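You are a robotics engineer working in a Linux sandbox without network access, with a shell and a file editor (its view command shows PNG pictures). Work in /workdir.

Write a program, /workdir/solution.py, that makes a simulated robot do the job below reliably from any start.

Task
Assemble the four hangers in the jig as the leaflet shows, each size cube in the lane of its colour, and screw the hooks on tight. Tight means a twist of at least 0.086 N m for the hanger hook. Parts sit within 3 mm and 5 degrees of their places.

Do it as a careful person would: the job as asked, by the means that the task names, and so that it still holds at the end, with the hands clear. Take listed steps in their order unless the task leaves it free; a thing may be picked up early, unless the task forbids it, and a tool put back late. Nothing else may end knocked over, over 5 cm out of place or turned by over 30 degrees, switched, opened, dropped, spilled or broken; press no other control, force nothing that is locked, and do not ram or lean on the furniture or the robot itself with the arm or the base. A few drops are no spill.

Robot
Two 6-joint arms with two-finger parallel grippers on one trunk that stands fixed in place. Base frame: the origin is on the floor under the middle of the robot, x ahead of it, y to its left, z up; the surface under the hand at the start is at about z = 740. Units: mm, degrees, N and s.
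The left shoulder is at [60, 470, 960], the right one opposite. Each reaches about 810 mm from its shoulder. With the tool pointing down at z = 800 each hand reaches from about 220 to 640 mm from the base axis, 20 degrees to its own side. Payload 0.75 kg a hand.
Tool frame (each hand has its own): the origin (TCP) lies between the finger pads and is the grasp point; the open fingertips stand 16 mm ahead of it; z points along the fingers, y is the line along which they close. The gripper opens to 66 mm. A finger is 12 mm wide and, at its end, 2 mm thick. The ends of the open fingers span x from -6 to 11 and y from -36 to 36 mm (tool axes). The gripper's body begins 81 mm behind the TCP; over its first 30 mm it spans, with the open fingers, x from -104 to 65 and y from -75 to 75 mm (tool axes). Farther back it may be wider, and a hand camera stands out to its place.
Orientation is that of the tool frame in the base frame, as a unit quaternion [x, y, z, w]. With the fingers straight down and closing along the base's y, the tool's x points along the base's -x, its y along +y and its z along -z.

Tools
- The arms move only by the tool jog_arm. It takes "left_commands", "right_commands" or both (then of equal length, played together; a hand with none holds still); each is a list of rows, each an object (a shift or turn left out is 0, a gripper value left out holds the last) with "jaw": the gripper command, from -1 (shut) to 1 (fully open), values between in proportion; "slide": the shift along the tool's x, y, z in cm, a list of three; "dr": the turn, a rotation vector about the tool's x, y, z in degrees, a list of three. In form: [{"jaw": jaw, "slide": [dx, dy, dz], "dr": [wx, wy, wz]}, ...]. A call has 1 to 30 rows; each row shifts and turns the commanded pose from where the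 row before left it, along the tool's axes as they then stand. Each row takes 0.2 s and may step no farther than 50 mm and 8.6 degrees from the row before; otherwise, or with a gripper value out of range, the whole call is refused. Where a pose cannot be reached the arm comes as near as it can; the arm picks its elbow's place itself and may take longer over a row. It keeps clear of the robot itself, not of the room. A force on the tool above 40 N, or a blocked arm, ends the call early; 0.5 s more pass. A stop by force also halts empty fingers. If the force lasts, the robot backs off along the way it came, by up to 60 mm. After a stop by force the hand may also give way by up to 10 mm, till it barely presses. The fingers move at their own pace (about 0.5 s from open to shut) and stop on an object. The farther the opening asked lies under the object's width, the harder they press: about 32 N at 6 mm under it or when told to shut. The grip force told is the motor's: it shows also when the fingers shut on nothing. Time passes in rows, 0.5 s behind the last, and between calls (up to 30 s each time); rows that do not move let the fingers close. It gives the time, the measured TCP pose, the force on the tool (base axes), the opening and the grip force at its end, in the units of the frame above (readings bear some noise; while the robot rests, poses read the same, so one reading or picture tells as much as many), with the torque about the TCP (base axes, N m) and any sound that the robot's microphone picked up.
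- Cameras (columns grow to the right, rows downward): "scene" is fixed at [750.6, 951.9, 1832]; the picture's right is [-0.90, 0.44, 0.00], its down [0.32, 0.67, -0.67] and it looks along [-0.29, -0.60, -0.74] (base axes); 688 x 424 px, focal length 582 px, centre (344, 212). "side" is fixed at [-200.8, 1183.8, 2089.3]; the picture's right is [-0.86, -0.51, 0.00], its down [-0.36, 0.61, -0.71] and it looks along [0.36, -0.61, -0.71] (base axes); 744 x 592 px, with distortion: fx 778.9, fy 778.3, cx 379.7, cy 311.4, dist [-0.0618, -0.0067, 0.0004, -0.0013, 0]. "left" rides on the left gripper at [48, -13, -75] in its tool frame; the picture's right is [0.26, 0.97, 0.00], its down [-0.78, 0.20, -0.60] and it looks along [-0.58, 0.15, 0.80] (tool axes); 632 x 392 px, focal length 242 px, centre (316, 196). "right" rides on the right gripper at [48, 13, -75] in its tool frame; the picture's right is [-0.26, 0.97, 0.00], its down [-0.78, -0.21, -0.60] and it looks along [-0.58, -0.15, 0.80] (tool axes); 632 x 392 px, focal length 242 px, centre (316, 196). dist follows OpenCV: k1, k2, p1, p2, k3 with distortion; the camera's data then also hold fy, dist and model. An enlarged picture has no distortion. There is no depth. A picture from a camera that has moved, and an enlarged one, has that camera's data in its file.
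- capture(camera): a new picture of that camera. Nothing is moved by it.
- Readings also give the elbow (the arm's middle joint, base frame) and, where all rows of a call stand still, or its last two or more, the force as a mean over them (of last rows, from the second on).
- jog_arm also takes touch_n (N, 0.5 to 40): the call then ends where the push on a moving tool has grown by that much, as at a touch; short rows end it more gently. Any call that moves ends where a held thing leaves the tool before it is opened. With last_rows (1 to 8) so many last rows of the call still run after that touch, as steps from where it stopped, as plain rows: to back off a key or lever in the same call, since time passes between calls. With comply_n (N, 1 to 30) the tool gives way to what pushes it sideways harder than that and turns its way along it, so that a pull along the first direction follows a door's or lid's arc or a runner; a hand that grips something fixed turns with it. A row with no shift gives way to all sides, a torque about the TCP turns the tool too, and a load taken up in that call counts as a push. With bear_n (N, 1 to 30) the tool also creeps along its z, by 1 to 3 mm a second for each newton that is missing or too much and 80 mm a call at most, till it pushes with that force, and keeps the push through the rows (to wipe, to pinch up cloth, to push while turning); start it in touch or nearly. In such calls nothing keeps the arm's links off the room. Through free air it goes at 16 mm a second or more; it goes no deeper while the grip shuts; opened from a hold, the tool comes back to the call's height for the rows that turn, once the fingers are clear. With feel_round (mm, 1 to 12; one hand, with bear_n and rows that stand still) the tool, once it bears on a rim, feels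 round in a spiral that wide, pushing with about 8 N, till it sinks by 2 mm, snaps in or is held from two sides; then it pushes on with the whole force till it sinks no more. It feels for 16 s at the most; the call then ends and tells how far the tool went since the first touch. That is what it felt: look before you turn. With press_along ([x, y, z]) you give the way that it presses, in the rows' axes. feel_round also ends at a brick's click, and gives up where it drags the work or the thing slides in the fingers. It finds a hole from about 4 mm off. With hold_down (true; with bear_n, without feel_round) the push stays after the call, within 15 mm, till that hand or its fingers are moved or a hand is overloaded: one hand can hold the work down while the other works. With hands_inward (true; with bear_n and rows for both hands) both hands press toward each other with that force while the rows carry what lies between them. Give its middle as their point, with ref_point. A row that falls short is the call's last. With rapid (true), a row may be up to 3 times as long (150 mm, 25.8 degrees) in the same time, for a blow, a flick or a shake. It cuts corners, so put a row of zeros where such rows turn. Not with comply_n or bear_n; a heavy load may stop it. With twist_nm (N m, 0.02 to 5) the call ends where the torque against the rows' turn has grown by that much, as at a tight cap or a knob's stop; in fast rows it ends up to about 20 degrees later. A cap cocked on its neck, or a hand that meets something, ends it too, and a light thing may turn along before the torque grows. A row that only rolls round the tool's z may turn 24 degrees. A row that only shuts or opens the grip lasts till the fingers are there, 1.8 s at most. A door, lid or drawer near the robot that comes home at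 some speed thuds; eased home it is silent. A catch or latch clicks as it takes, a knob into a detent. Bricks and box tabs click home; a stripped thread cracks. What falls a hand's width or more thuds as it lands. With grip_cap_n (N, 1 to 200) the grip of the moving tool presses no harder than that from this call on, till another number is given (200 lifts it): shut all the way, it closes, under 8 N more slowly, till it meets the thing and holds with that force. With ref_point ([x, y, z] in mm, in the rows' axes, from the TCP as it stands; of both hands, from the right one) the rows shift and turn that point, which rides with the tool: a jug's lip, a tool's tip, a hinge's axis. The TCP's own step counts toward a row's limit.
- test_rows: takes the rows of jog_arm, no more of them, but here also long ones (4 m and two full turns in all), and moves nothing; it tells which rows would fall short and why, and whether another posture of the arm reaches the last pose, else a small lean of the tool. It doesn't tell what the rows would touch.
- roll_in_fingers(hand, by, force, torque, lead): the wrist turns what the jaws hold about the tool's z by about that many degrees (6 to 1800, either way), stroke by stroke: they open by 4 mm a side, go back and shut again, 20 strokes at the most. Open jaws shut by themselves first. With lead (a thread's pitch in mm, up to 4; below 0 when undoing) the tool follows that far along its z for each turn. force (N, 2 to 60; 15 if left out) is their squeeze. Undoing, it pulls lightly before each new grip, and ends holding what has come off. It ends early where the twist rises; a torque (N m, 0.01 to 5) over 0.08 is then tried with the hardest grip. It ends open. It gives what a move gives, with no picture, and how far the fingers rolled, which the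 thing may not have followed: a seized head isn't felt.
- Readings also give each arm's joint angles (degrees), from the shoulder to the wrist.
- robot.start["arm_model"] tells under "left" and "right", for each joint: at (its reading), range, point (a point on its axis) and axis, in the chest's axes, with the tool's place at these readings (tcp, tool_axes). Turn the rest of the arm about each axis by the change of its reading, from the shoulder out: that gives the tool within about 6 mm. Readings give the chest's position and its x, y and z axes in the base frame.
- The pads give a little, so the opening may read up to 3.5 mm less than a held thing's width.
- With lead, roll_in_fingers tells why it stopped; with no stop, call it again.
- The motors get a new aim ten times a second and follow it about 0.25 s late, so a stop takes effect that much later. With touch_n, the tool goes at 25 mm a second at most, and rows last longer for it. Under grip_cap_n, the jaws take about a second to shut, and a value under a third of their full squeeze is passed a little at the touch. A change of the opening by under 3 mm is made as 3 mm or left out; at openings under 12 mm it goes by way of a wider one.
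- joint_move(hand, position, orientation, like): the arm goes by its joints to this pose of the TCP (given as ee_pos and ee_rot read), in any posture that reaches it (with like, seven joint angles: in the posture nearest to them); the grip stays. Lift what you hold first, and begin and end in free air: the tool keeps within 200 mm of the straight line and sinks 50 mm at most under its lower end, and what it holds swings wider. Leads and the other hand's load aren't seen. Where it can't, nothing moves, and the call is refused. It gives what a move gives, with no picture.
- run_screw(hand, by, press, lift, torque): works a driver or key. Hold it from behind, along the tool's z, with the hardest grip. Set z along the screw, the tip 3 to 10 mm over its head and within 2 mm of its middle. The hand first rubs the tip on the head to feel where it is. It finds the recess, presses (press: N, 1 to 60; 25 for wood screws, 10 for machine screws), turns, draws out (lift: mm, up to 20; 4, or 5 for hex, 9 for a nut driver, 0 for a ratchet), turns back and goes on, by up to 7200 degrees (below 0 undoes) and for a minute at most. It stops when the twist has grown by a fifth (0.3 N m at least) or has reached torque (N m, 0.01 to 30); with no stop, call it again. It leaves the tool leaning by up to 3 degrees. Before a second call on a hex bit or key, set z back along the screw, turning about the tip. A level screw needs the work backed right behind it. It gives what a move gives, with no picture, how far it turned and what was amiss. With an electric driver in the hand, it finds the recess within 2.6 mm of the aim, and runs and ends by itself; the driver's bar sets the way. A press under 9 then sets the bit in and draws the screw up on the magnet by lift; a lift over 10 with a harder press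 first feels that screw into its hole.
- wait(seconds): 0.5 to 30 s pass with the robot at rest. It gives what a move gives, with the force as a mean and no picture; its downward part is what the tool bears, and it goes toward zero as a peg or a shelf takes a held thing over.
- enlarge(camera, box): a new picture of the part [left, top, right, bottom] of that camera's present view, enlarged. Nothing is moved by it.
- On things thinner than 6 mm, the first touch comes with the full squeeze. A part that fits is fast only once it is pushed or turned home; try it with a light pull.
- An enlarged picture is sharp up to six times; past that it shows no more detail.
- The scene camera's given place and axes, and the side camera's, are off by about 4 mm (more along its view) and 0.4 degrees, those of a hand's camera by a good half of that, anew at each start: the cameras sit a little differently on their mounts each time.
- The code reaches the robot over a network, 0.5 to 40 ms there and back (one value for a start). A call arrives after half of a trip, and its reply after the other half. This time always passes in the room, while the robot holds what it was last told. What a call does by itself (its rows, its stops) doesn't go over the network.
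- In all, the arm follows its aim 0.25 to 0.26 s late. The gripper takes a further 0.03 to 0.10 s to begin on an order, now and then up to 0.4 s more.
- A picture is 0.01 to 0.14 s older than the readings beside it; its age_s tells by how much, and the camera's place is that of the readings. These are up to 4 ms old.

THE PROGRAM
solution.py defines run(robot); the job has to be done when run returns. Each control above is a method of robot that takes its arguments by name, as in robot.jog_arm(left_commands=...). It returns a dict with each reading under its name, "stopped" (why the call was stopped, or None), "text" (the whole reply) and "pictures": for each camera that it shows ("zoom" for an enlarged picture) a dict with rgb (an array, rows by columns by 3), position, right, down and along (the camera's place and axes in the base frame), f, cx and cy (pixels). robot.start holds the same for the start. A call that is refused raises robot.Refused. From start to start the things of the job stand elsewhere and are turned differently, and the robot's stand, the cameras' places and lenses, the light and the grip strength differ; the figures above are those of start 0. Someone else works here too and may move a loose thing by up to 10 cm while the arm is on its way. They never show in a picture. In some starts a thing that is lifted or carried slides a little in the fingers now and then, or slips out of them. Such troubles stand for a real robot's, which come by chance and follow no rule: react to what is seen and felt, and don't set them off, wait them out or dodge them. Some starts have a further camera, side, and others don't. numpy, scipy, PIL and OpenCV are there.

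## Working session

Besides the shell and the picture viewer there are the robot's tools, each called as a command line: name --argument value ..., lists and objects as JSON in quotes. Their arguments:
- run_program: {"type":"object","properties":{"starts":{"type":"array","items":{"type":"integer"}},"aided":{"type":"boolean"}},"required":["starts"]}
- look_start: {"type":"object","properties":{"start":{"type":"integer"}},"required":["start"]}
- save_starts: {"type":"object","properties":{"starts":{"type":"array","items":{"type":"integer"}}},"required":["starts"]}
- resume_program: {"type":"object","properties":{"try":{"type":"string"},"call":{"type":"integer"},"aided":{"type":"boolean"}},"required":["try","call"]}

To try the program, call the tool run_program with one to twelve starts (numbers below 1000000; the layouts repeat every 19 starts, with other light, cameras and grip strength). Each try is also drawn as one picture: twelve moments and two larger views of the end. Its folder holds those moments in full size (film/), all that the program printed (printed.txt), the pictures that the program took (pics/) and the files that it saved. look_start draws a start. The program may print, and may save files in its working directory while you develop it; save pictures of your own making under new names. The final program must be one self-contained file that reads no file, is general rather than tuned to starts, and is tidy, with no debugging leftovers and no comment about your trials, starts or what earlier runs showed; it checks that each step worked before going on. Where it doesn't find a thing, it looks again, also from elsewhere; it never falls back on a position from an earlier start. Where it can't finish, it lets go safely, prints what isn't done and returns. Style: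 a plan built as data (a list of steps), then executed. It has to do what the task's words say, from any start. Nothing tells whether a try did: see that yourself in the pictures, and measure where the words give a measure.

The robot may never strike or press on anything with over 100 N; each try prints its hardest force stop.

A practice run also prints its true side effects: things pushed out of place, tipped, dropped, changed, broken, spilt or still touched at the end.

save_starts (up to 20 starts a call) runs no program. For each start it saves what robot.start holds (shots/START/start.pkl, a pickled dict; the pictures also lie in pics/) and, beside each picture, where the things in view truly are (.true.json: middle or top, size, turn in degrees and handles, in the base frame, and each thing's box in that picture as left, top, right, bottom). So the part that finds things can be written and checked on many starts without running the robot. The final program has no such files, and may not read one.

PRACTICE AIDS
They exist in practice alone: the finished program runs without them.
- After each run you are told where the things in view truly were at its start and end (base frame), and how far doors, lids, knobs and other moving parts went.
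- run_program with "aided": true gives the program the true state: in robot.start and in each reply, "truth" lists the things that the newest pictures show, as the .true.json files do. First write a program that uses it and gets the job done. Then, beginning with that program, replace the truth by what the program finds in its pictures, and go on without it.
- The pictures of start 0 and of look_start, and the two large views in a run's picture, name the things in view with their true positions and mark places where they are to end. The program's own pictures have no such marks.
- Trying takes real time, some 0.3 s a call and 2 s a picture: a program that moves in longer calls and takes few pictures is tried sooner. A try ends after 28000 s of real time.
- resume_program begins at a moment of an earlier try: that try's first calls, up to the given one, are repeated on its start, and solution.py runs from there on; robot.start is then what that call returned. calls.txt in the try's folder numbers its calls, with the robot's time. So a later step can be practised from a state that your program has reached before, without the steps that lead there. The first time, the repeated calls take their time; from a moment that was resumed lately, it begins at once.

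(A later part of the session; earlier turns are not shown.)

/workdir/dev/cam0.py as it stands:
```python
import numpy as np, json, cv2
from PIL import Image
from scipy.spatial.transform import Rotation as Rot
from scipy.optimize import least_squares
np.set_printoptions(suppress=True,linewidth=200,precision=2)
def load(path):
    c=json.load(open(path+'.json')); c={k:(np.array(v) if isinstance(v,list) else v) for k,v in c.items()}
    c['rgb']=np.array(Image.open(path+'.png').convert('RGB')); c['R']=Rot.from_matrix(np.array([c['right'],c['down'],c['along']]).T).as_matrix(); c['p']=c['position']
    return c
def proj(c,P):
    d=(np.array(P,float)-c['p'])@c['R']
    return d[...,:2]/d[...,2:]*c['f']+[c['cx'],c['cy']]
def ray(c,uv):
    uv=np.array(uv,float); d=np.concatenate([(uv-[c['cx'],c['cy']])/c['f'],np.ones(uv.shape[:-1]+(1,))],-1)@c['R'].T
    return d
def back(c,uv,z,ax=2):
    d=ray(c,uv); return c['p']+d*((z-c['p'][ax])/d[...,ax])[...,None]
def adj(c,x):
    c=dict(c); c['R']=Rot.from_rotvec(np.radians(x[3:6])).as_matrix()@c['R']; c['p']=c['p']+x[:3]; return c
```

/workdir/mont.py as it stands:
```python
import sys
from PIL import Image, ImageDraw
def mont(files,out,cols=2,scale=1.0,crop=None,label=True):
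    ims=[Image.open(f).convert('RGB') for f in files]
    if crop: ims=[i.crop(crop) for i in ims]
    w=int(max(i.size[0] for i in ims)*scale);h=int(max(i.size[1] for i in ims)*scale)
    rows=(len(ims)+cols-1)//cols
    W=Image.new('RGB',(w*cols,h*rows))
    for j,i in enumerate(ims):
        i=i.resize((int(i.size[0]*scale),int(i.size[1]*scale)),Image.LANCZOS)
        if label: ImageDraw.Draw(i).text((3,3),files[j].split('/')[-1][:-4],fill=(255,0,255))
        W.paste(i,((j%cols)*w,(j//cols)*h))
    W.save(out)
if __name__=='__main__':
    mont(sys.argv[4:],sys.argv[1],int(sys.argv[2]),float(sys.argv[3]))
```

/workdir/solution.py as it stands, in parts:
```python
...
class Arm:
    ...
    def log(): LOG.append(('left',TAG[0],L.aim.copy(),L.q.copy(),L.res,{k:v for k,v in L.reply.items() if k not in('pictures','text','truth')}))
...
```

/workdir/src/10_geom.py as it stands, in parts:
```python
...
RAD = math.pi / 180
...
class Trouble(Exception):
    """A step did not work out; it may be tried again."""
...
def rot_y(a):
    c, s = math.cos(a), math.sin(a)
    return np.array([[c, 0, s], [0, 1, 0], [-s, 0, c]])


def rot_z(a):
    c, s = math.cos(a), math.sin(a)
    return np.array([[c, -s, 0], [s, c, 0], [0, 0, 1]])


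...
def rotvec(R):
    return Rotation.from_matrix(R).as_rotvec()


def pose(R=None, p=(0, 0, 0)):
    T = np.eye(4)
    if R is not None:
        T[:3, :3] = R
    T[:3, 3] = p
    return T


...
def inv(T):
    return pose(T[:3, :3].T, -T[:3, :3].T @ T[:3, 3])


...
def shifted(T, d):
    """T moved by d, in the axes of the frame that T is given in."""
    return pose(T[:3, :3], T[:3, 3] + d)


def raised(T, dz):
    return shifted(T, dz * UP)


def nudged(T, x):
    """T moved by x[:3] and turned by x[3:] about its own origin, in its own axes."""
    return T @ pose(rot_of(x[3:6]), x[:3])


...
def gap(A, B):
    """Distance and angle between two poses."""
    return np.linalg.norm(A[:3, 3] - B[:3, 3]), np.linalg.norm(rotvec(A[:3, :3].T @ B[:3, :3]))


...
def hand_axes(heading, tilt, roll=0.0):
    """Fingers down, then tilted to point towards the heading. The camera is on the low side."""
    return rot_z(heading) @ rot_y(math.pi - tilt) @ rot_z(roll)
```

View /tmp/a.png

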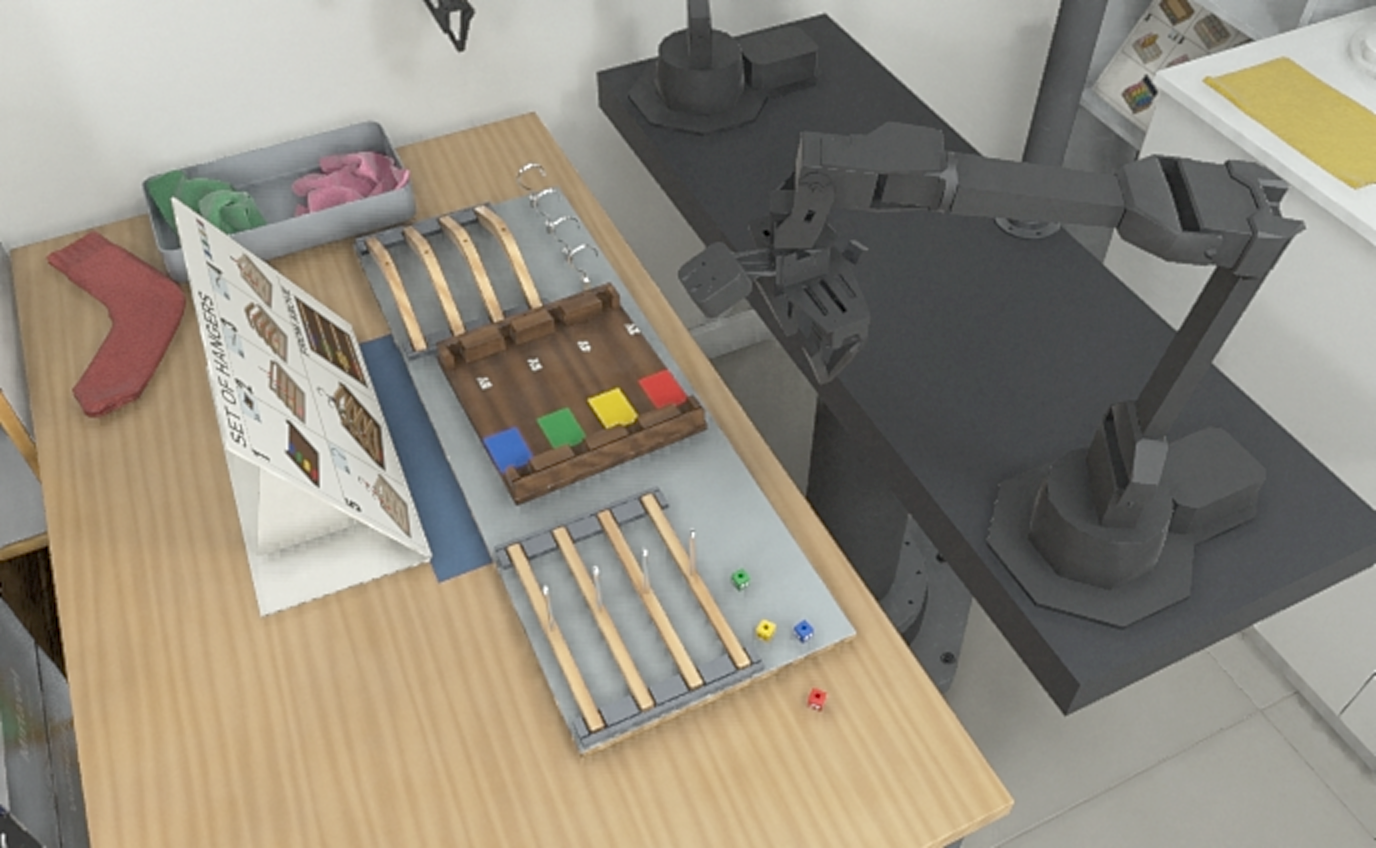

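View /tmp/b.png

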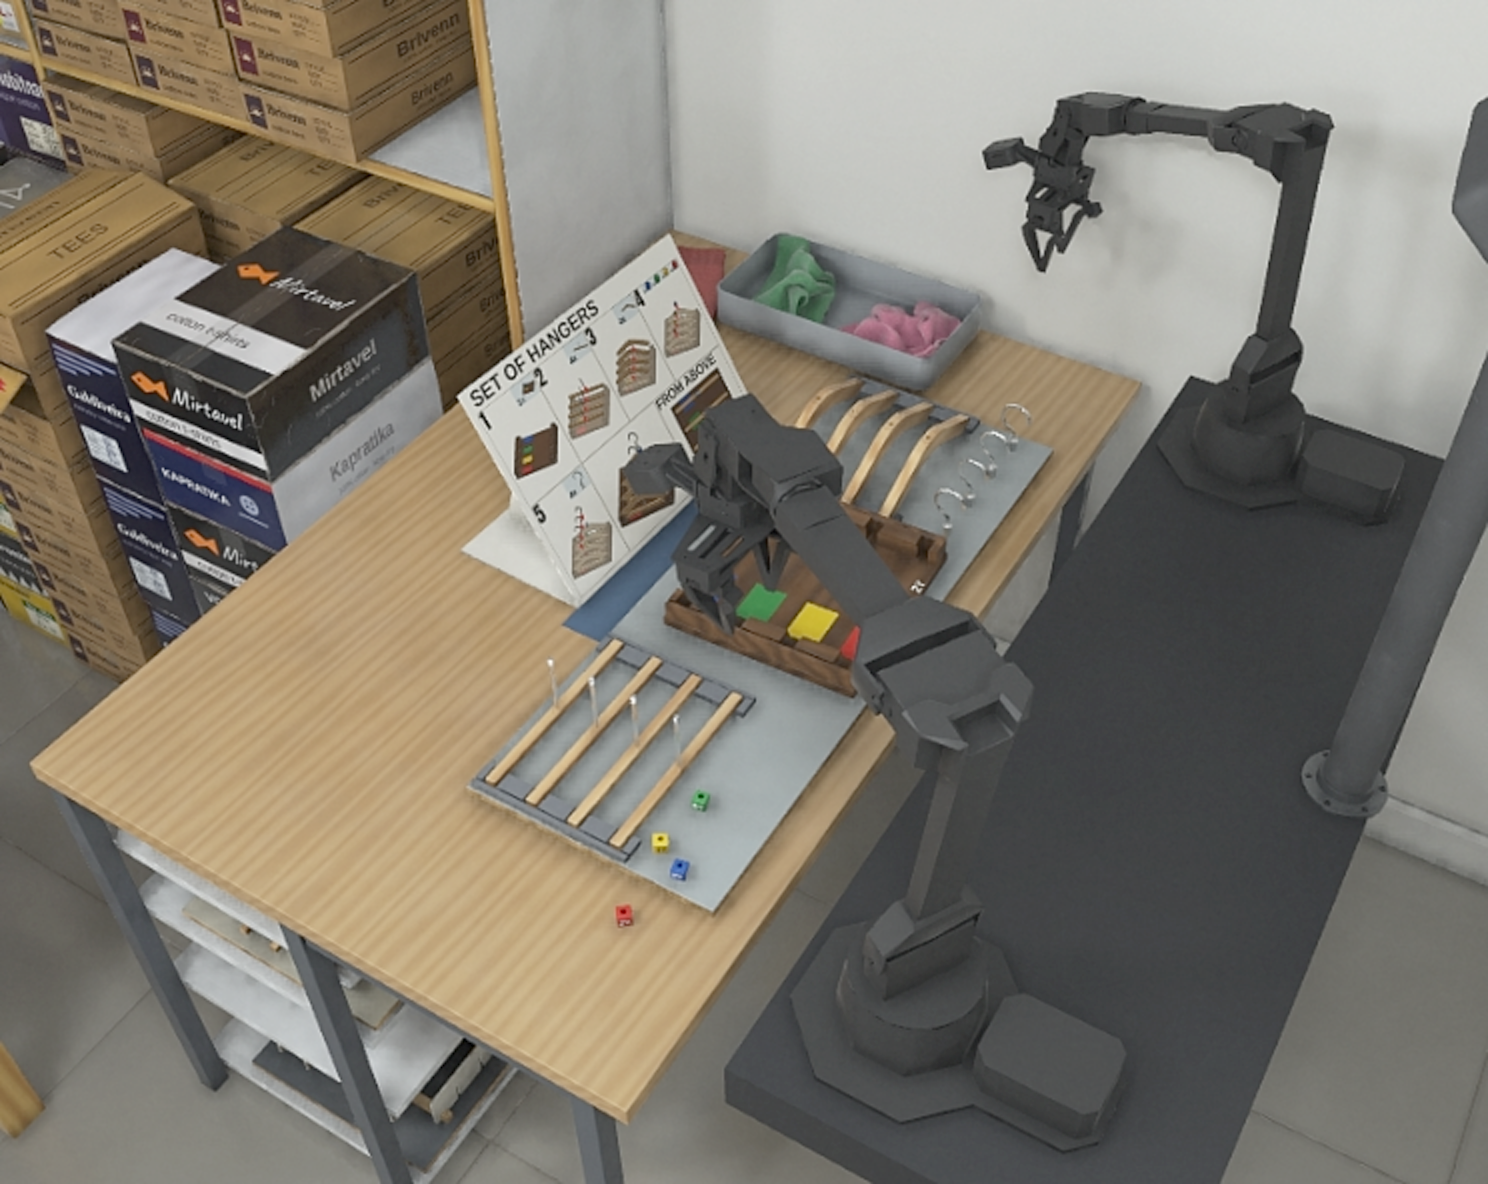

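```bash
cd /workdir; cat > /tmp/tri.py <<'E'
import sys;sys.path.insert(0,'/workdir/dev')
from cam0 import *
A=load('start0/pics/000_scene');B=load('start0/pics/000_side')
def tri(a,b):
    a=np.array(a)/2;b=np.array(b)/2
    K=np.array([[B['f'],0,B['cx']],[0,B.get('fy',B['f']),B['cy']],[0,0,1.]]);n=cv2.undistortPoints(b.reshape(1,1,2),K,np.array(B['dist']))[0,0]
    da=ray(A,a);db=B['R']@np.r_[n,1];t=np.linalg.lstsq(np.c_[da,-db],B['p']-A['p'],rcond=None)[0]
    p,q=A['p']+t[0]*da,B['p']+t[1]*db;return ((p+q)/2).round(0),round(np.linalg.norm(p-q),1)
for n,a,b in [('plate near-left',(1078,685),(725,1068)),('plate right',(597,73),(1191,377)),('leaf top R',(172,198),(669,233)),('leaf top L',(224,446),(457,398)),('leaf bot L',(430,556),(578,600)),
 ('tray nearL',(855,633),(715,908)),('tray farL',(583,750),(469,787)),('table nearL',(1012,803),(626,1112)),('table nearR',(534,113),(1140,383)),('bin near',(410,178),(935,365)),('bin nearback',(375,122),(980,292)),('red cube',(817,698),(624,914)),('stud near',(692,531),(677,716)),
 ('rack a',(762,662),(630,850)),('rack b',(660,490),(754,700)),('yrack',(489,208),(978,420))]:
    print(n,*tri(a,b))
E
python3 /tmp/tri.py; python3 mont.py /tmp/m.png 3 0.72 runs/003_start17/pics/0{08,09,10,11,12,13,14,15,16,17,18,19}_zoom.png
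```

```text
plate near-left [174. 611. 849.] 2.0
plate right [ 167. -574.  853.] 1.4
leaf top R [ 807. -286. 1020.] 6.2
leaf top L [ 827.  126. 1017.] 1.9
leaf bot L [676. 138. 774.] 7.5
tray nearL [301. 429. 770.] 5.9
tray farL [612. 430. 772.] 1.1
table nearL [258. 653. 754.] 2.1
table nearR [ 253. -651.  761.] 2.8
bin near [ 501. -484.  812.] 11.1
bin nearback [ 509. -643.  827.] 11.0
red cube [376. 480. 770.] 2.1
stud near [428. 295. 861.] 3.9
rack a [410. 421. 782.] 8.7
rack b [408. 171. 779.] 3.4
yrack [ 408. -428.  777.] 8.7
```

View /tmp/m.png

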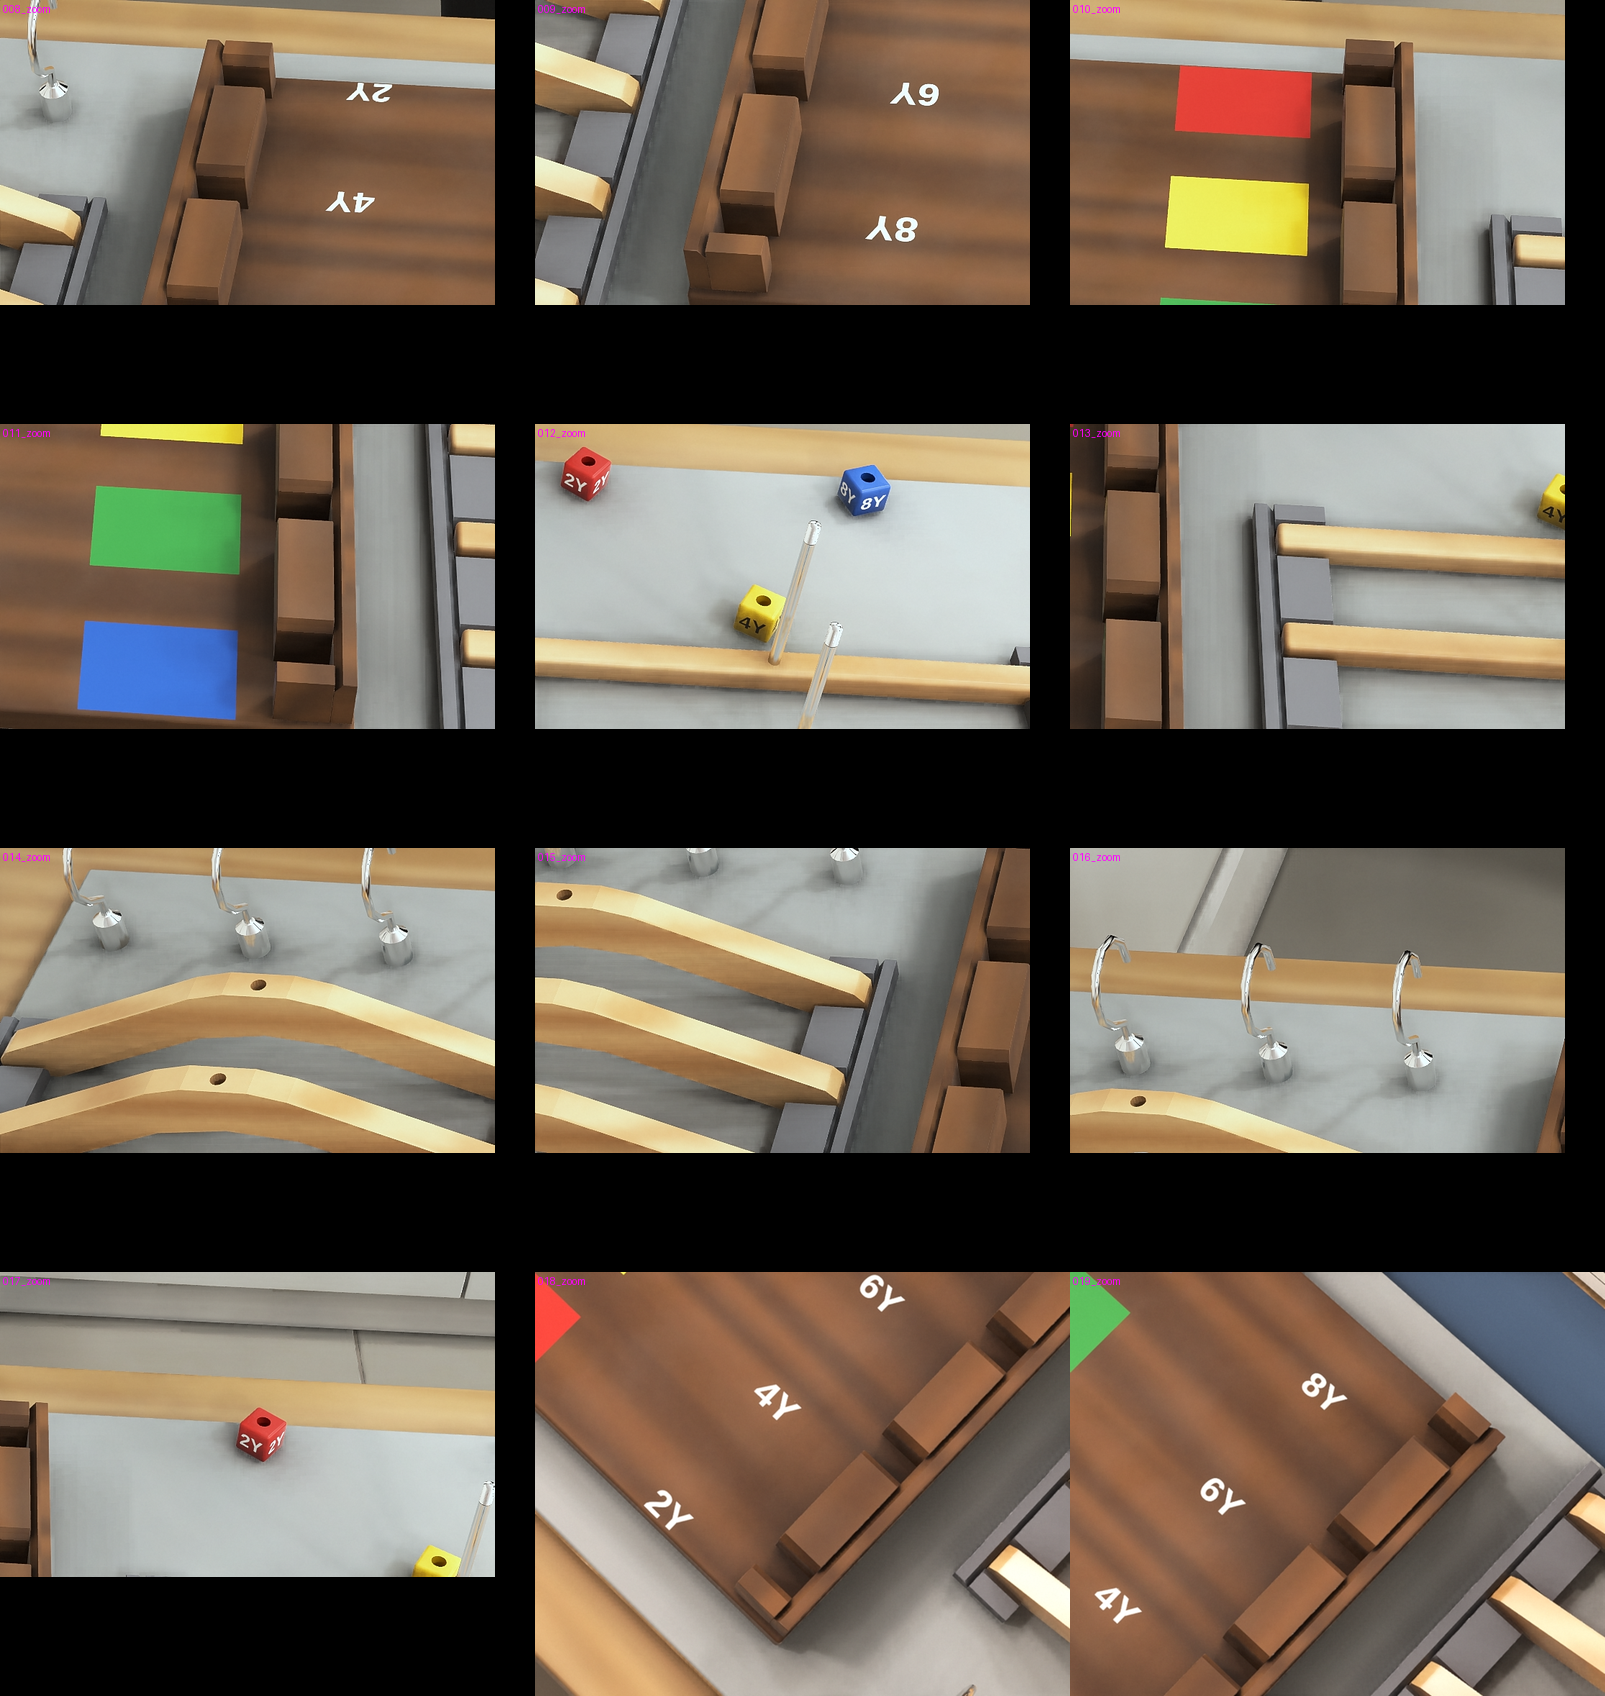

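```bash
cd /workdir; cat > src/20_arm.py <<'E'


# ---------------------------------------------------------------- the arms

class Arm:
    """One arm. Joint vectors are readings; poses are true ones, as far as the arm is calibrated."""

    JOINTS = [0, 1, 3, 4, 5, 6]
    LEAST_KNEE = 32 * RAD
    LEAST_WRIST = 12 * RAD

    def __init__(self, robot, side):
        self.robot, self.side = robot, side
        model = robot.start['arm_model'][side]
        points = np.array(model['point'])[self.JOINTS]
        upper = points[2] - points[1]
        self.sense = model['axis'][0][2]
        self.shoulder = points[1] + np.round(robot.start['chest position'])
        self.upper = np.linalg.norm(upper)
        self.bend = math.atan2((rot_z(self.sense * model['at'][0] * RAD).T @ upper)[0], upper[2]) - model['at'][1] * RAD
        self.fore = np.linalg.norm(points[4] - points[2])
        self.hand = np.linalg.norm(model['tcp'] - points[4])
        self.limits = np.array(model['range'])[self.JOINTS] * RAD + np.array([5, -5]) * RAD
        self.limits[2, 0], self.limits[4, 0] = self.LEAST_KNEE, self.LEAST_WRIST
        self.errors = np.zeros(15)      # of the joints' zeros (6), the shoulder's place (3), the camera's mount (6)
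        self.note(robot.start)
        self.mount = inv(self.links(self.q)[2]) @ camera_pose(robot.start['pictures'][side])
        self.aim = self.q - self.slack(self.q)[0]       # what the motors were last told
        self.wish = self.q.copy()                       # where that was meant to bring the joints
        self.drift = np.zeros(6)
        self.load = None

    def links(self, q):
        """Elbow, wrist and tool pose of the ideal arm."""
        base = rot_z(self.sense * q[0])
        elbow = self.shoulder + base @ rot_y(q[1] + self.bend)[:, 2] * self.upper
        fore = base @ rot_y(q[1] + q[2])
        wrist = elbow + fore[:, 2] * self.fore
        R = fore @ rot_z(self.sense * q[3]) @ rot_y(q[4]) @ rot_z(self.sense * q[5])
        return elbow, wrist, pose(R, wrist + R[:, 2] * self.hand)

    def tool(self, q, errors=None):
        errors = self.errors if errors is None else errors
        return shifted(self.links(q + errors[:6])[2], errors[6:9])

    @property
    def tcp(self):
        return self.tool(self.q)

    @property
    def lens(self):
        """The hand camera's pose in the tool frame."""
        return nudged(self.mount, self.errors[9:])

    def joints(self, T):
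        """The readings at which the tool truly has this pose, or None if it is out of range."""
        w = T[:3, 3] - T[:3, 2] * self.hand - self.shoulder - self.errors[6:9]
        c = (w @ w - self.upper ** 2 - self.fore ** 2) / (2 * self.upper * self.fore)
        if abs(c) > 1:
            return None
        knee, heading = math.acos(c), math.atan2(w[1], w[0])
        lift = (math.atan2(math.hypot(w[0], w[1]), w[2])
                - math.atan2(self.fore * math.sin(knee), self.upper + self.fore * c))
        M = (rot_z(heading) @ rot_y(lift + knee)).T @ T[:3, :3]
        q = np.array([self.sense * heading, lift - self.bend, knee + self.bend,
                      self.sense * math.atan2(M[1, 2], M[0, 2]), math.acos(min(1.0, M[2, 2])),
                      self.sense * math.atan2(M[2, 1], -M[2, 0])]) - self.errors[:6]
        return q if np.all((q > self.limits[:, 0]) & (q < self.limits[:, 1])) else None

    def bearing(self, point):
        return math.atan2(point[1] - self.shoulder[1], point[0] - self.shoulder[0])

    def slack(self, q):
        """How far the joints sag from their aim, and how far friction makes them trail it."""
        lever = math.sin(q[1] + self.bend) + 0.6 * math.sin(q[1] + q[2])
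        return (np.array([0, lever, 0.35, 0, 0.1, 0]) * RAD,
                np.array([0.17, 0.25 + 0.52 * lever, 0.38, 0.05, 0.08, 0]) * RAD)

    def note(self, reply):
        """Takes in a reply. The rounded joint angles are sharpened with the tool's and the elbow's readings."""
        read = {key[len(self.side) + 1:]: value for key, value in reply.items() if key.startswith(self.side)}
        rough = np.array(read['joint angles'])[self.JOINTS] * RAD
        axes = Rotation.from_quat(read['ee_rot']).as_matrix()

        def misfit(q):
            elbow, _, T = self.links(q)
            return np.r_[(q - rough) / (0.04 * RAD), (T[:3, 3] - read['ee_pos']) / 0.06,
                         (elbow - read['elbow']) / 0.15, rotvec(axes.T @ T[:3, :3]) / (0.05 * RAD)]

        self.q = rough - np.linalg.lstsq(slopes(misfit, rough), misfit(rough), rcond=None)[0]
        self.opening = read['finger_gap']
        self.force, self.moment = np.array(read['ft_force']), np.array(read['moment'])

    def rows(self, path):
        """Rows that take the joints along the path, with sag and friction allowed for."""
        rows = []
        for q in path:
            sag, friction = self.slack(q)
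            aim = q - sag + friction * np.clip((q - self.wish) / (0.04 * RAD), -1, 1) - self.drift
            length, angle = gap(self.links(self.aim)[2], self.links(aim)[2])
            for step in np.linspace(self.aim, aim, 2 + int(max(length / 45, angle / (8 * RAD))))[1:]:
                move = inv(self.links(self.aim)[2]) @ self.links(step)[2]
                rows.append({'slide': (move[:3, 3] / 10).tolist(), 'dr': (rotvec(move[:3, :3]) / RAD).tolist()})
                self.aim = step
            self.wish = np.array(q)
        return rows

    def play(self, rows, **options):
        for first in range(0, len(rows), 30):
            reply = self.robot.jog_arm(**{self.side + '_commands': rows[first:first + 30]}, **options)
            self.note(reply)
            if reply['stopped']:
                self.aim, self.wish = self.q - self.slack(self.q)[0], self.q.copy()
                raise Trouble(f"the {self.side} arm was stopped: {reply['stopped']}")

    def follow(self, path, learn=0.0):
        """Moves along the path. In free air, a share of the miss is learnt for the next move."""
        self.wish = self.q.copy()
        self.play(self.rows(path))
        self.drift += learn * (self.q - self.wish)

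    def reset_aim(self):
        """Tells the motors their aim outright, which rows alone cannot. Only in free air."""
        self.aim, self.drift = self.q - self.slack(self.q)[0], np.zeros(6)
        T = self.links(self.aim)[2]
        self.note(self.robot.joint_move(hand=self.side, position=T[:3, 3].tolist(),
                                        orientation=Rotation.from_matrix(T[:3, :3]).as_quat().tolist()))
E
cat >> src/10_geom.py <<'E'


def slopes(function, x):
    here = function(x)
    return np.array([function(x + d) - here for d in np.eye(len(x)) * 1e-6]).T / 1e-6


def camera_pose(picture):
    axes = np.array([picture['right'], picture['down'], picture['along']]).T
    return pose(Rotation.from_matrix(axes).as_matrix(), picture['position'])
E
cat src/10_geom.py src/20_arm.py > solution.py; cat >> solution.py <<'E'
import pickle
def go(A,q):
    d,a=gap(A.tcp,A.tool(q));n=int(max(d/30,a/RAD/6,abs(q-A.q).max()/RAD/5))+2
    A.follow([A.q+(q-A.q)*(1-math.cos(s))/2 for s in np.linspace(0,math.pi,int(n*1.5))[1:]])
def run(robot):
    L=Arm(robot,'left');R=Arm(robot,'right')
    L.reset_aim();R.reset_aim()
    go(R,R.joints(pose(hand_axes(0,0),[330,-480,1100])))
    rng=np.random.default_rng(0);out=[]
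    for P,h,t in [((560,0,930),-40,35),((450,0,930),-50,15),((380,50,930),-20,0)]:
      T0=pose(hand_axes(h*RAD,t*RAD),P)
      for strat in range(4):
        for rep in range(3):
            T=shifted(T0,rng.uniform(-4,4,3))
            go(L,L.joints(raised(T,15))) if strat==0 and rep==0 else L.follow([L.joints(raised(T,z)) for z in (10,20,20,15)])
            L.drift*=0
            L.follow([L.joints(raised(T,z)) for z in (10,6,3,1,0)],learn=.6)
            for it in range(7):
                if it==6: T=raised(T,-4)
                q=L.joints(T);e=L.tcp[:3,3]-T[:3,3]
                out.append((P,strat,rep,it,e,(L.q-q)/RAD,L.drift/RAD))
                if strat>=2:
                    W=np.array([1/.2,1/.2,1/(1. if it<6 else .5)]+[1/(.7*RAD)]*3)
                    f=lambda x:np.r_[W*np.r_[L.tool(x)[:3,3]-T[:3,3],rotvec(L.tool(x)[:3,:3]@T[:3,:3].T)],(x-L.q)/(np.array([.15,.15,.3,.6,.6,1])*RAD)]
                    q=L.q-np.linalg.lstsq(slopes(f,L.q),f(L.q),rcond=None)[0]
                L.follow([q],learn=[.6,.25,.6,.25][strat])
            out.append((P,strat,rep,7,L.tcp[:3,3]-T[:3,3],(L.q-q)/RAD,L.drift/RAD))
    pickle.dump(out,open('log.pkl','wb'))
E
cat > /tmp/an9.py <<'E'
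import pickle,sys,numpy as np,glob
np.set_printoptions(precision=2,suppress=True,linewidth=170)
O=sum([pickle.load(open(f,'rb')) for f in glob.glob('/workdir/runs/%s_*/log.pkl'%sys.argv[1])],[])
for P in dict.fromkeys(o[0] for o in O):
  for s in sorted(set(o[1] for o in O)):
    E=[np.array([o[4] for o in O if o[0]==P and o[1]==s and o[3]==it]) for it in range(8)]
    print(P,s,'lat',np.array([np.sqrt((e[:,:2]**2).sum(1).mean()) for e in E]),'z',np.array([np.sqrt((e[:,2]**2).mean()) for e in E]))
E
```

```text
(no output)
```

run_program --starts '[3,22]'

```text
start 3: the program crashed; ended at 43 s after 39 calls; force stops 0; side effects: none; picture: runs/009_start3/film.png
truly, at the start (base frame, mm): hanger jig middle [465.0, -20.0, 771.0], turned -90.0 degrees; hanger bar middle [435.0, 283.0, 799.0], turned -90.0 degrees; hanger yoke middle [435.0, -323.0, 781.0], turned -90.0 degrees; red size cube middle [299.0, 451.0, 748.0], turned -131.0 degrees; hanger bar middle [490.0, 283.0, 799.0], turned -90.0 degrees; hanger yoke middle [490.0, -323.0, 781.0], turned -90.0 degrees; yellow size cube middle [356.0, 475.0, 748.0], turned -117.0 degrees; hanger bar middle [545.0, 283.0, 799.0], turned -90.0 degrees; hanger yoke middle [545.0, -323.0, 781.0], turned -90.0 degrees; green size cube middle [287.0, 287.0, 748.0], turned 88.0 degrees; hanger bar middle [600.0, 283.0, 799.0], turned -90.0 degrees; hanger yoke middle [600.0, -323.0, 781.0], turned -90.0 degrees; blue size cube middle [281.0, 396.0, 748.0], turned 84.0 degrees; hanger hook middle [355.0, -225.0, 789.0], turned 0.0 degrees; hanger hook middle [355.0, -293.0, 789.0], turned 0.0 degrees; hanger hook middle [355.0, -361.0, 789.0], turned 0.0 degrees
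truly, at the end (base frame, mm): hanger jig middle [465.0, -20.0, 771.0], turned -90.0 degrees; hanger bar middle [435.0, 283.0, 799.0], turned -90.0 degrees; hanger yoke middle [435.0, -323.0, 781.0], turned -90.0 degrees; red size cube middle [299.0, 451.0, 748.0], turned -131.0 degrees; hanger bar middle [490.0, 283.0, 799.0], turned -90.0 degrees; hanger yoke middle [490.0, -323.0, 781.0], turned -90.0 degrees; yellow size cube middle [356.0, 475.0, 748.0], turned -117.0 degrees; hanger bar middle [545.0, 283.0, 799.0], turned -90.0 degrees; hanger yoke middle [545.0, -323.0, 781.0], turned -90.0 degrees; green size cube middle [287.0, 287.0, 748.0], turned 88.0 degrees; hanger bar middle [600.0, 283.0, 799.0], turned -90.0 degrees; hanger yoke middle [600.0, -323.0, 781.0], turned -90.0 degrees; blue size cube middle [281.0, 396.0, 748.0], turned 84.0 degrees; hanger hook middle [355.0, -225.0, 789.0], turned 0.0 degrees; hanger hook middle [355.0, -293.0, 789.0], turned 0.0 degrees; hanger hook middle [355.0, -361.0, 789.0], turned 0.0 degrees
Traceback (most recent call last):
  File "solution.py", line 260, in run
    go(L,L.joints(raised(T,15))) if strat==0 and rep==0 else L.follow([L.joints(raised(T,z)) for z in (10,20,20,15)])
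                                                             ~~~~~~~~^^^^^^^^^^^^^^^^^^^^^^^^^^^^^^^^^^^^^^^^^^^^^^^^
  File "solution.py", line 237, in follow
    self.play(self.rows(path))
              ~~~~~~~~~^^^^^^
  File "solution.py", line 216, in rows
    sag, friction = self.slack(q)
                    ~~~~~~~~~~^^^
  File "solution.py", line 193, in slack
    lever = math.sin(q[1] + self.bend) + 0.6 * math.sin(q[1] + q[2])
                     ~^^^
TypeError: 'NoneType' object is not subscriptable

start 22: the program crashed; ended at 42 s after 39 calls; force stops 0; side effects: none; picture: runs/009_start22/film.png
truly, at the start (base frame, mm): hanger jig middle [465.0, -20.0, 771.0], turned -90.0 degrees; hanger bar middle [435.0, 283.0, 799.0], turned -90.0 degrees; hanger yoke middle [435.0, -323.0, 781.0], turned -90.0 degrees; red size cube middle [299.0, 451.0, 748.0], turned -131.0 degrees; hanger bar middle [490.0, 283.0, 799.0], turned -90.0 degrees; hanger yoke middle [490.0, -323.0, 781.0], turned -90.0 degrees; yellow size cube middle [356.0, 475.0, 748.0], turned -117.0 degrees; hanger bar middle [545.0, 283.0, 799.0], turned -90.0 degrees; hanger yoke middle [545.0, -323.0, 781.0], turned -90.0 degrees; green size cube middle [287.0, 287.0, 748.0], turned 88.0 degrees; hanger bar middle [600.0, 283.0, 799.0], turned -90.0 degrees; hanger yoke middle [600.0, -323.0, 781.0], turned -90.0 degrees; blue size cube middle [281.0, 396.0, 748.0], turned 84.0 degrees; hanger hook middle [355.0, -225.0, 789.0], turned 0.0 degrees; hanger hook middle [355.0, -293.0, 789.0], turned 0.0 degrees; hanger hook middle [355.0, -361.0, 789.0], turned 0.0 degrees
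truly, at the end (base frame, mm): hanger jig middle [465.0, -20.0, 771.0], turned -90.0 degrees; hanger bar middle [435.0, 283.0, 799.0], turned -90.0 degrees; hanger yoke middle [435.0, -323.0, 781.0], turned -90.0 degrees; red size cube middle [299.0, 451.0, 748.0], turned -131.0 degrees; hanger bar middle [490.0, 283.0, 799.0], turned -90.0 degrees; hanger yoke middle [490.0, -323.0, 781.0], turned -90.0 degrees; yellow size cube middle [356.0, 475.0, 748.0], turned -117.0 degrees; hanger bar middle [545.0, 283.0, 799.0], turned -90.0 degrees; hanger yoke middle [545.0, -323.0, 781.0], turned -90.0 degrees; green size cube middle [287.0, 287.0, 748.0], turned 88.0 degrees; hanger bar middle [600.0, 283.0, 799.0], turned -90.0 degrees; hanger yoke middle [600.0, -323.0, 781.0], turned -90.0 degrees; blue size cube middle [281.0, 396.0, 748.0], turned 84.0 degrees; hanger hook middle [355.0, -225.0, 789.0], turned 0.0 degrees; hanger hook middle [355.0, -293.0, 789.0], turned 0.0 degrees; hanger hook middle [355.0, -361.0, 789.0], turned 0.0 degrees
Traceback (most recent call last):
  File "solution.py", line 260, in run
    go(L,L.joints(raised(T,15))) if strat==0 and rep==0 else L.follow([L.joints(raised(T,z)) for z in (10,20,20,15)])
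                                                             ~~~~~~~~^^^^^^^^^^^^^^^^^^^^^^^^^^^^^^^^^^^^^^^^^^^^^^^^
  File "solution.py", line 237, in follow
    self.play(self.rows(path))
              ~~~~~~~~~^^^^^^
  File "solution.py", line 216, in rows
    sag, friction = self.slack(q)
                    ~~~~~~~~~~^^^
  File "solution.py", line 193, in slack
    lever = math.sin(q[1] + self.bend) + 0.6 * math.sin(q[1] + q[2])
                     ~^^^
TypeError: 'NoneType' object is not subscriptable
```

```bash
cd /workdir; python3 /tmp/an9.py 009; cat runs/009_start3/printed.txt | tail
```

```text
  File "solution.py", line 237, in follow
    self.play(self.rows(path))
              ~~~~~~~~~^^^^^^
  File "solution.py", line 216, in rows
    sag, friction = self.slack(q)
                    ~~~~~~~~~~^^^
  File "solution.py", line 193, in slack
    lever = math.sin(q[1] + self.bend) + 0.6 * math.sin(q[1] + q[2])
                     ~^^^
TypeError: 'NoneType' object is not subscriptable
```

```bash
cd /workdir; sed -i 's/\[((560,0,930),-40,35),((450,0,930),-50,15),((380,50,930),-20,0)\]/[((560,0,880),-42,42),((450,0,880),-50,20),((380,50,880),-20,0)]/' solution.py
```

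```text
(no output)
```

run_program --starts '[3,22]' --aided true

```text
start 3: the program ran to its end; ended at 302 s after 327 calls; force stops 0; side effects: none; picture: runs/010_start3/film.png
truly, at the start (base frame, mm): hanger jig middle [465.0, -20.0, 771.0], turned -90.0 degrees; hanger bar middle [435.0, 283.0, 799.0], turned -90.0 degrees; hanger yoke middle [435.0, -323.0, 781.0], turned -90.0 degrees; red size cube middle [299.0, 451.0, 748.0], turned -131.0 degrees; hanger bar middle [490.0, 283.0, 799.0], turned -90.0 degrees; hanger yoke middle [490.0, -323.0, 781.0], turned -90.0 degrees; yellow size cube middle [356.0, 475.0, 748.0], turned -117.0 degrees; hanger bar middle [545.0, 283.0, 799.0], turned -90.0 degrees; hanger yoke middle [545.0, -323.0, 781.0], turned -90.0 degrees; green size cube middle [287.0, 287.0, 748.0], turned 88.0 degrees; hanger bar middle [600.0, 283.0, 799.0], turned -90.0 degrees; hanger yoke middle [600.0, -323.0, 781.0], turned -90.0 degrees; blue size cube middle [281.0, 396.0, 748.0], turned 84.0 degrees; hanger hook middle [355.0, -225.0, 789.0], turned 0.0 degrees; hanger hook middle [355.0, -293.0, 789.0], turned 0.0 degrees; hanger hook middle [355.0, -361.0, 789.0], turned 0.0 degrees
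truly, at the end (base frame, mm): hanger jig middle [465.0, -20.0, 771.0], turned -90.0 degrees; hanger bar middle [435.0, 283.0, 799.0], turned -90.0 degrees; hanger yoke middle [435.0, -323.0, 781.0], turned -90.0 degrees; red size cube middle [299.0, 451.0, 748.0], turned -131.0 degrees; hanger bar middle [490.0, 283.0, 799.0], turned -90.0 degrees; hanger yoke middle [490.0, -323.0, 781.0], turned -90.0 degrees; yellow size cube middle [356.0, 475.0, 748.0], turned -117.0 degrees; hanger bar middle [545.0, 283.0, 799.0], turned -90.0 degrees; hanger yoke middle [545.0, -323.0, 781.0], turned -90.0 degrees; green size cube middle [287.0, 287.0, 748.0], turned 88.0 degrees; hanger bar middle [600.0, 283.0, 799.0], turned -90.0 degrees; hanger yoke middle [600.0, -323.0, 781.0], turned -90.0 degrees; blue size cube middle [281.0, 396.0, 748.0], turned 84.0 degrees; hanger hook middle [355.0, -225.0, 789.0], turned 0.0 degrees; hanger hook middle [355.0, -293.0, 789.0], turned 0.0 degrees; hanger hook middle [355.0, -361.0, 789.0], turned 0.0 degrees

start 22: the program ran to its end; ended at 307 s after 327 calls; force stops 0; side effects: none; picture: runs/010_start22/film.png
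truly, at the start (base frame, mm): hanger jig middle [465.0, -20.0, 771.0], turned -90.0 degrees; hanger bar middle [435.0, 283.0, 799.0], turned -90.0 degrees; hanger yoke middle [435.0, -323.0, 781.0], turned -90.0 degrees; red size cube middle [299.0, 451.0, 748.0], turned -131.0 degrees; hanger bar middle [490.0, 283.0, 799.0], turned -90.0 degrees; hanger yoke middle [490.0, -323.0, 781.0], turned -90.0 degrees; yellow size cube middle [356.0, 475.0, 748.0], turned -117.0 degrees; hanger bar middle [545.0, 283.0, 799.0], turned -90.0 degrees; hanger yoke middle [545.0, -323.0, 781.0], turned -90.0 degrees; green size cube middle [287.0, 287.0, 748.0], turned 88.0 degrees; hanger bar middle [600.0, 283.0, 799.0], turned -90.0 degrees; hanger yoke middle [600.0, -323.0, 781.0], turned -90.0 degrees; blue size cube middle [281.0, 396.0, 748.0], turned 84.0 degrees; hanger hook middle [355.0, -225.0, 789.0], turned 0.0 degrees; hanger hook middle [355.0, -293.0, 789.0], turned 0.0 degrees; hanger hook middle [355.0, -361.0, 789.0], turned 0.0 degrees
truly, at the end (base frame, mm): hanger jig middle [465.0, -20.0, 771.0], turned -90.0 degrees; hanger bar middle [435.0, 283.0, 799.0], turned -90.0 degrees; hanger yoke middle [435.0, -323.0, 781.0], turned -90.0 degrees; red size cube middle [299.0, 451.0, 748.0], turned -131.0 degrees; hanger bar middle [490.0, 283.0, 799.0], turned -90.0 degrees; hanger yoke middle [490.0, -323.0, 781.0], turned -90.0 degrees; yellow size cube middle [356.0, 475.0, 748.0], turned -117.0 degrees; hanger bar middle [545.0, 283.0, 799.0], turned -90.0 degrees; hanger yoke middle [545.0, -323.0, 781.0], turned -90.0 degrees; green size cube middle [287.0, 287.0, 748.0], turned 88.0 degrees; hanger bar middle [600.0, 283.0, 799.0], turned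 -90.0 degrees; hanger yoke middle [600.0, -323.0, 781.0], turned -90.0 degrees; blue size cube middle [281.0, 396.0, 748.0], turned 84.0 degrees; hanger hook middle [355.0, -225.0, 789.0], turned 0.0 degrees; hanger hook middle [355.0, -293.0, 789.0], turned 0.0 degrees; hanger hook middle [355.0, -361.0, 789.0], turned 0.0 degrees
```

```bash
cd /workdir; python3 /tmp/an9.py 010
```

```text
(560, 0, 880) 0 lat [1.42 0.97 0.75 0.81 0.85 0.78 0.88 1.06] z [1.45 1.68 1.07 0.48 1.17 0.71 4.37 1.49]
(560, 0, 880) 1 lat [1.33 0.78 0.5  0.73 0.89 0.46 0.5  0.64] z [0.68 1.47 0.7  0.44 0.58 0.47 3.68 0.83]
(560, 0, 880) 2 lat [1.26 0.81 0.99 0.46 0.79 0.78 0.81 0.82] z [0.87 1.34 1.02 0.91 1.2  0.99 4.35 1.09]
(560, 0, 880) 3 lat [1.13 1.07 0.56 0.83 0.71 0.98 0.83 0.85] z [0.74 1.63 0.45 0.92 0.75 1.41 3.71 1.23]
(450, 0, 880) 0 lat [1.16 0.51 0.97 0.76 0.85 0.7  0.74 0.56] z [1.01 0.91 1.41 0.95 0.5  0.4  4.42 0.68]
(450, 0, 880) 1 lat [0.89 0.56 0.78 0.7  0.89 0.68 0.78 0.87] z [0.81 0.27 0.66 0.66 0.72 0.64 4.56 1.11]
(450, 0, 880) 2 lat [0.72 0.8  0.91 0.97 1.01 0.59 1.   0.72] z [0.54 0.83 1.66 0.73 1.26 0.82 4.31 0.99]
(450, 0, 880) 3 lat [0.91 0.68 0.95 0.8  0.74 0.93 0.65 0.67] z [0.33 0.29 1.41 1.17 0.53 1.29 4.24 1.09]
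(380, 50, 880) 0 lat [1.06 0.7  0.62 0.63 0.63 0.45 0.41 0.61] z [1.12 1.05 0.67 1.03 1.13 0.49 4.51 0.81]
(380, 50, 880) 1 lat [1.02 0.62 0.81 0.48 0.42 0.78 0.48 0.61] z [0.93 0.72 0.93 0.93 0.72 1.13 3.74 0.58]
(380, 50, 880) 2 lat [1.36 0.54 0.62 0.86 0.62 0.75 0.57 0.57] z [0.98 0.92 0.86 0.51 0.65 1.72 4.15 0.94]
(380, 50, 880) 3 lat [1.53 0.68 0.51 0.62 0.55 0.58 0.61 0.57] z [0.82 0.37 0.51 0.53 0.67 0.58 4.39 0.7 ]
```

```bash
cd /workdir; cat > /tmp/yk.py <<'E'
import sys;sys.path.insert(0,'/workdir/dev')
from cam0 import *
import pickle
C=pickle.load(open('/tmp/C17.pkl','rb'));print(type(C),len(C), C.keys() if isinstance(C,dict) else '')
E
python3 /tmp/yk.py; python3 mont.py /tmp/m.png 2 1.1 runs/003_start17/pics/0{20,21,22,23,24,25,26,27}_zoom.png
```

```text
<class 'dict'> 20 dict_keys([8, 9, 10, 11, 12, 13, 14, 15, 16, 17, 18, 19, 20, 21, 22, 23, 24, 25, 26, 27])
```

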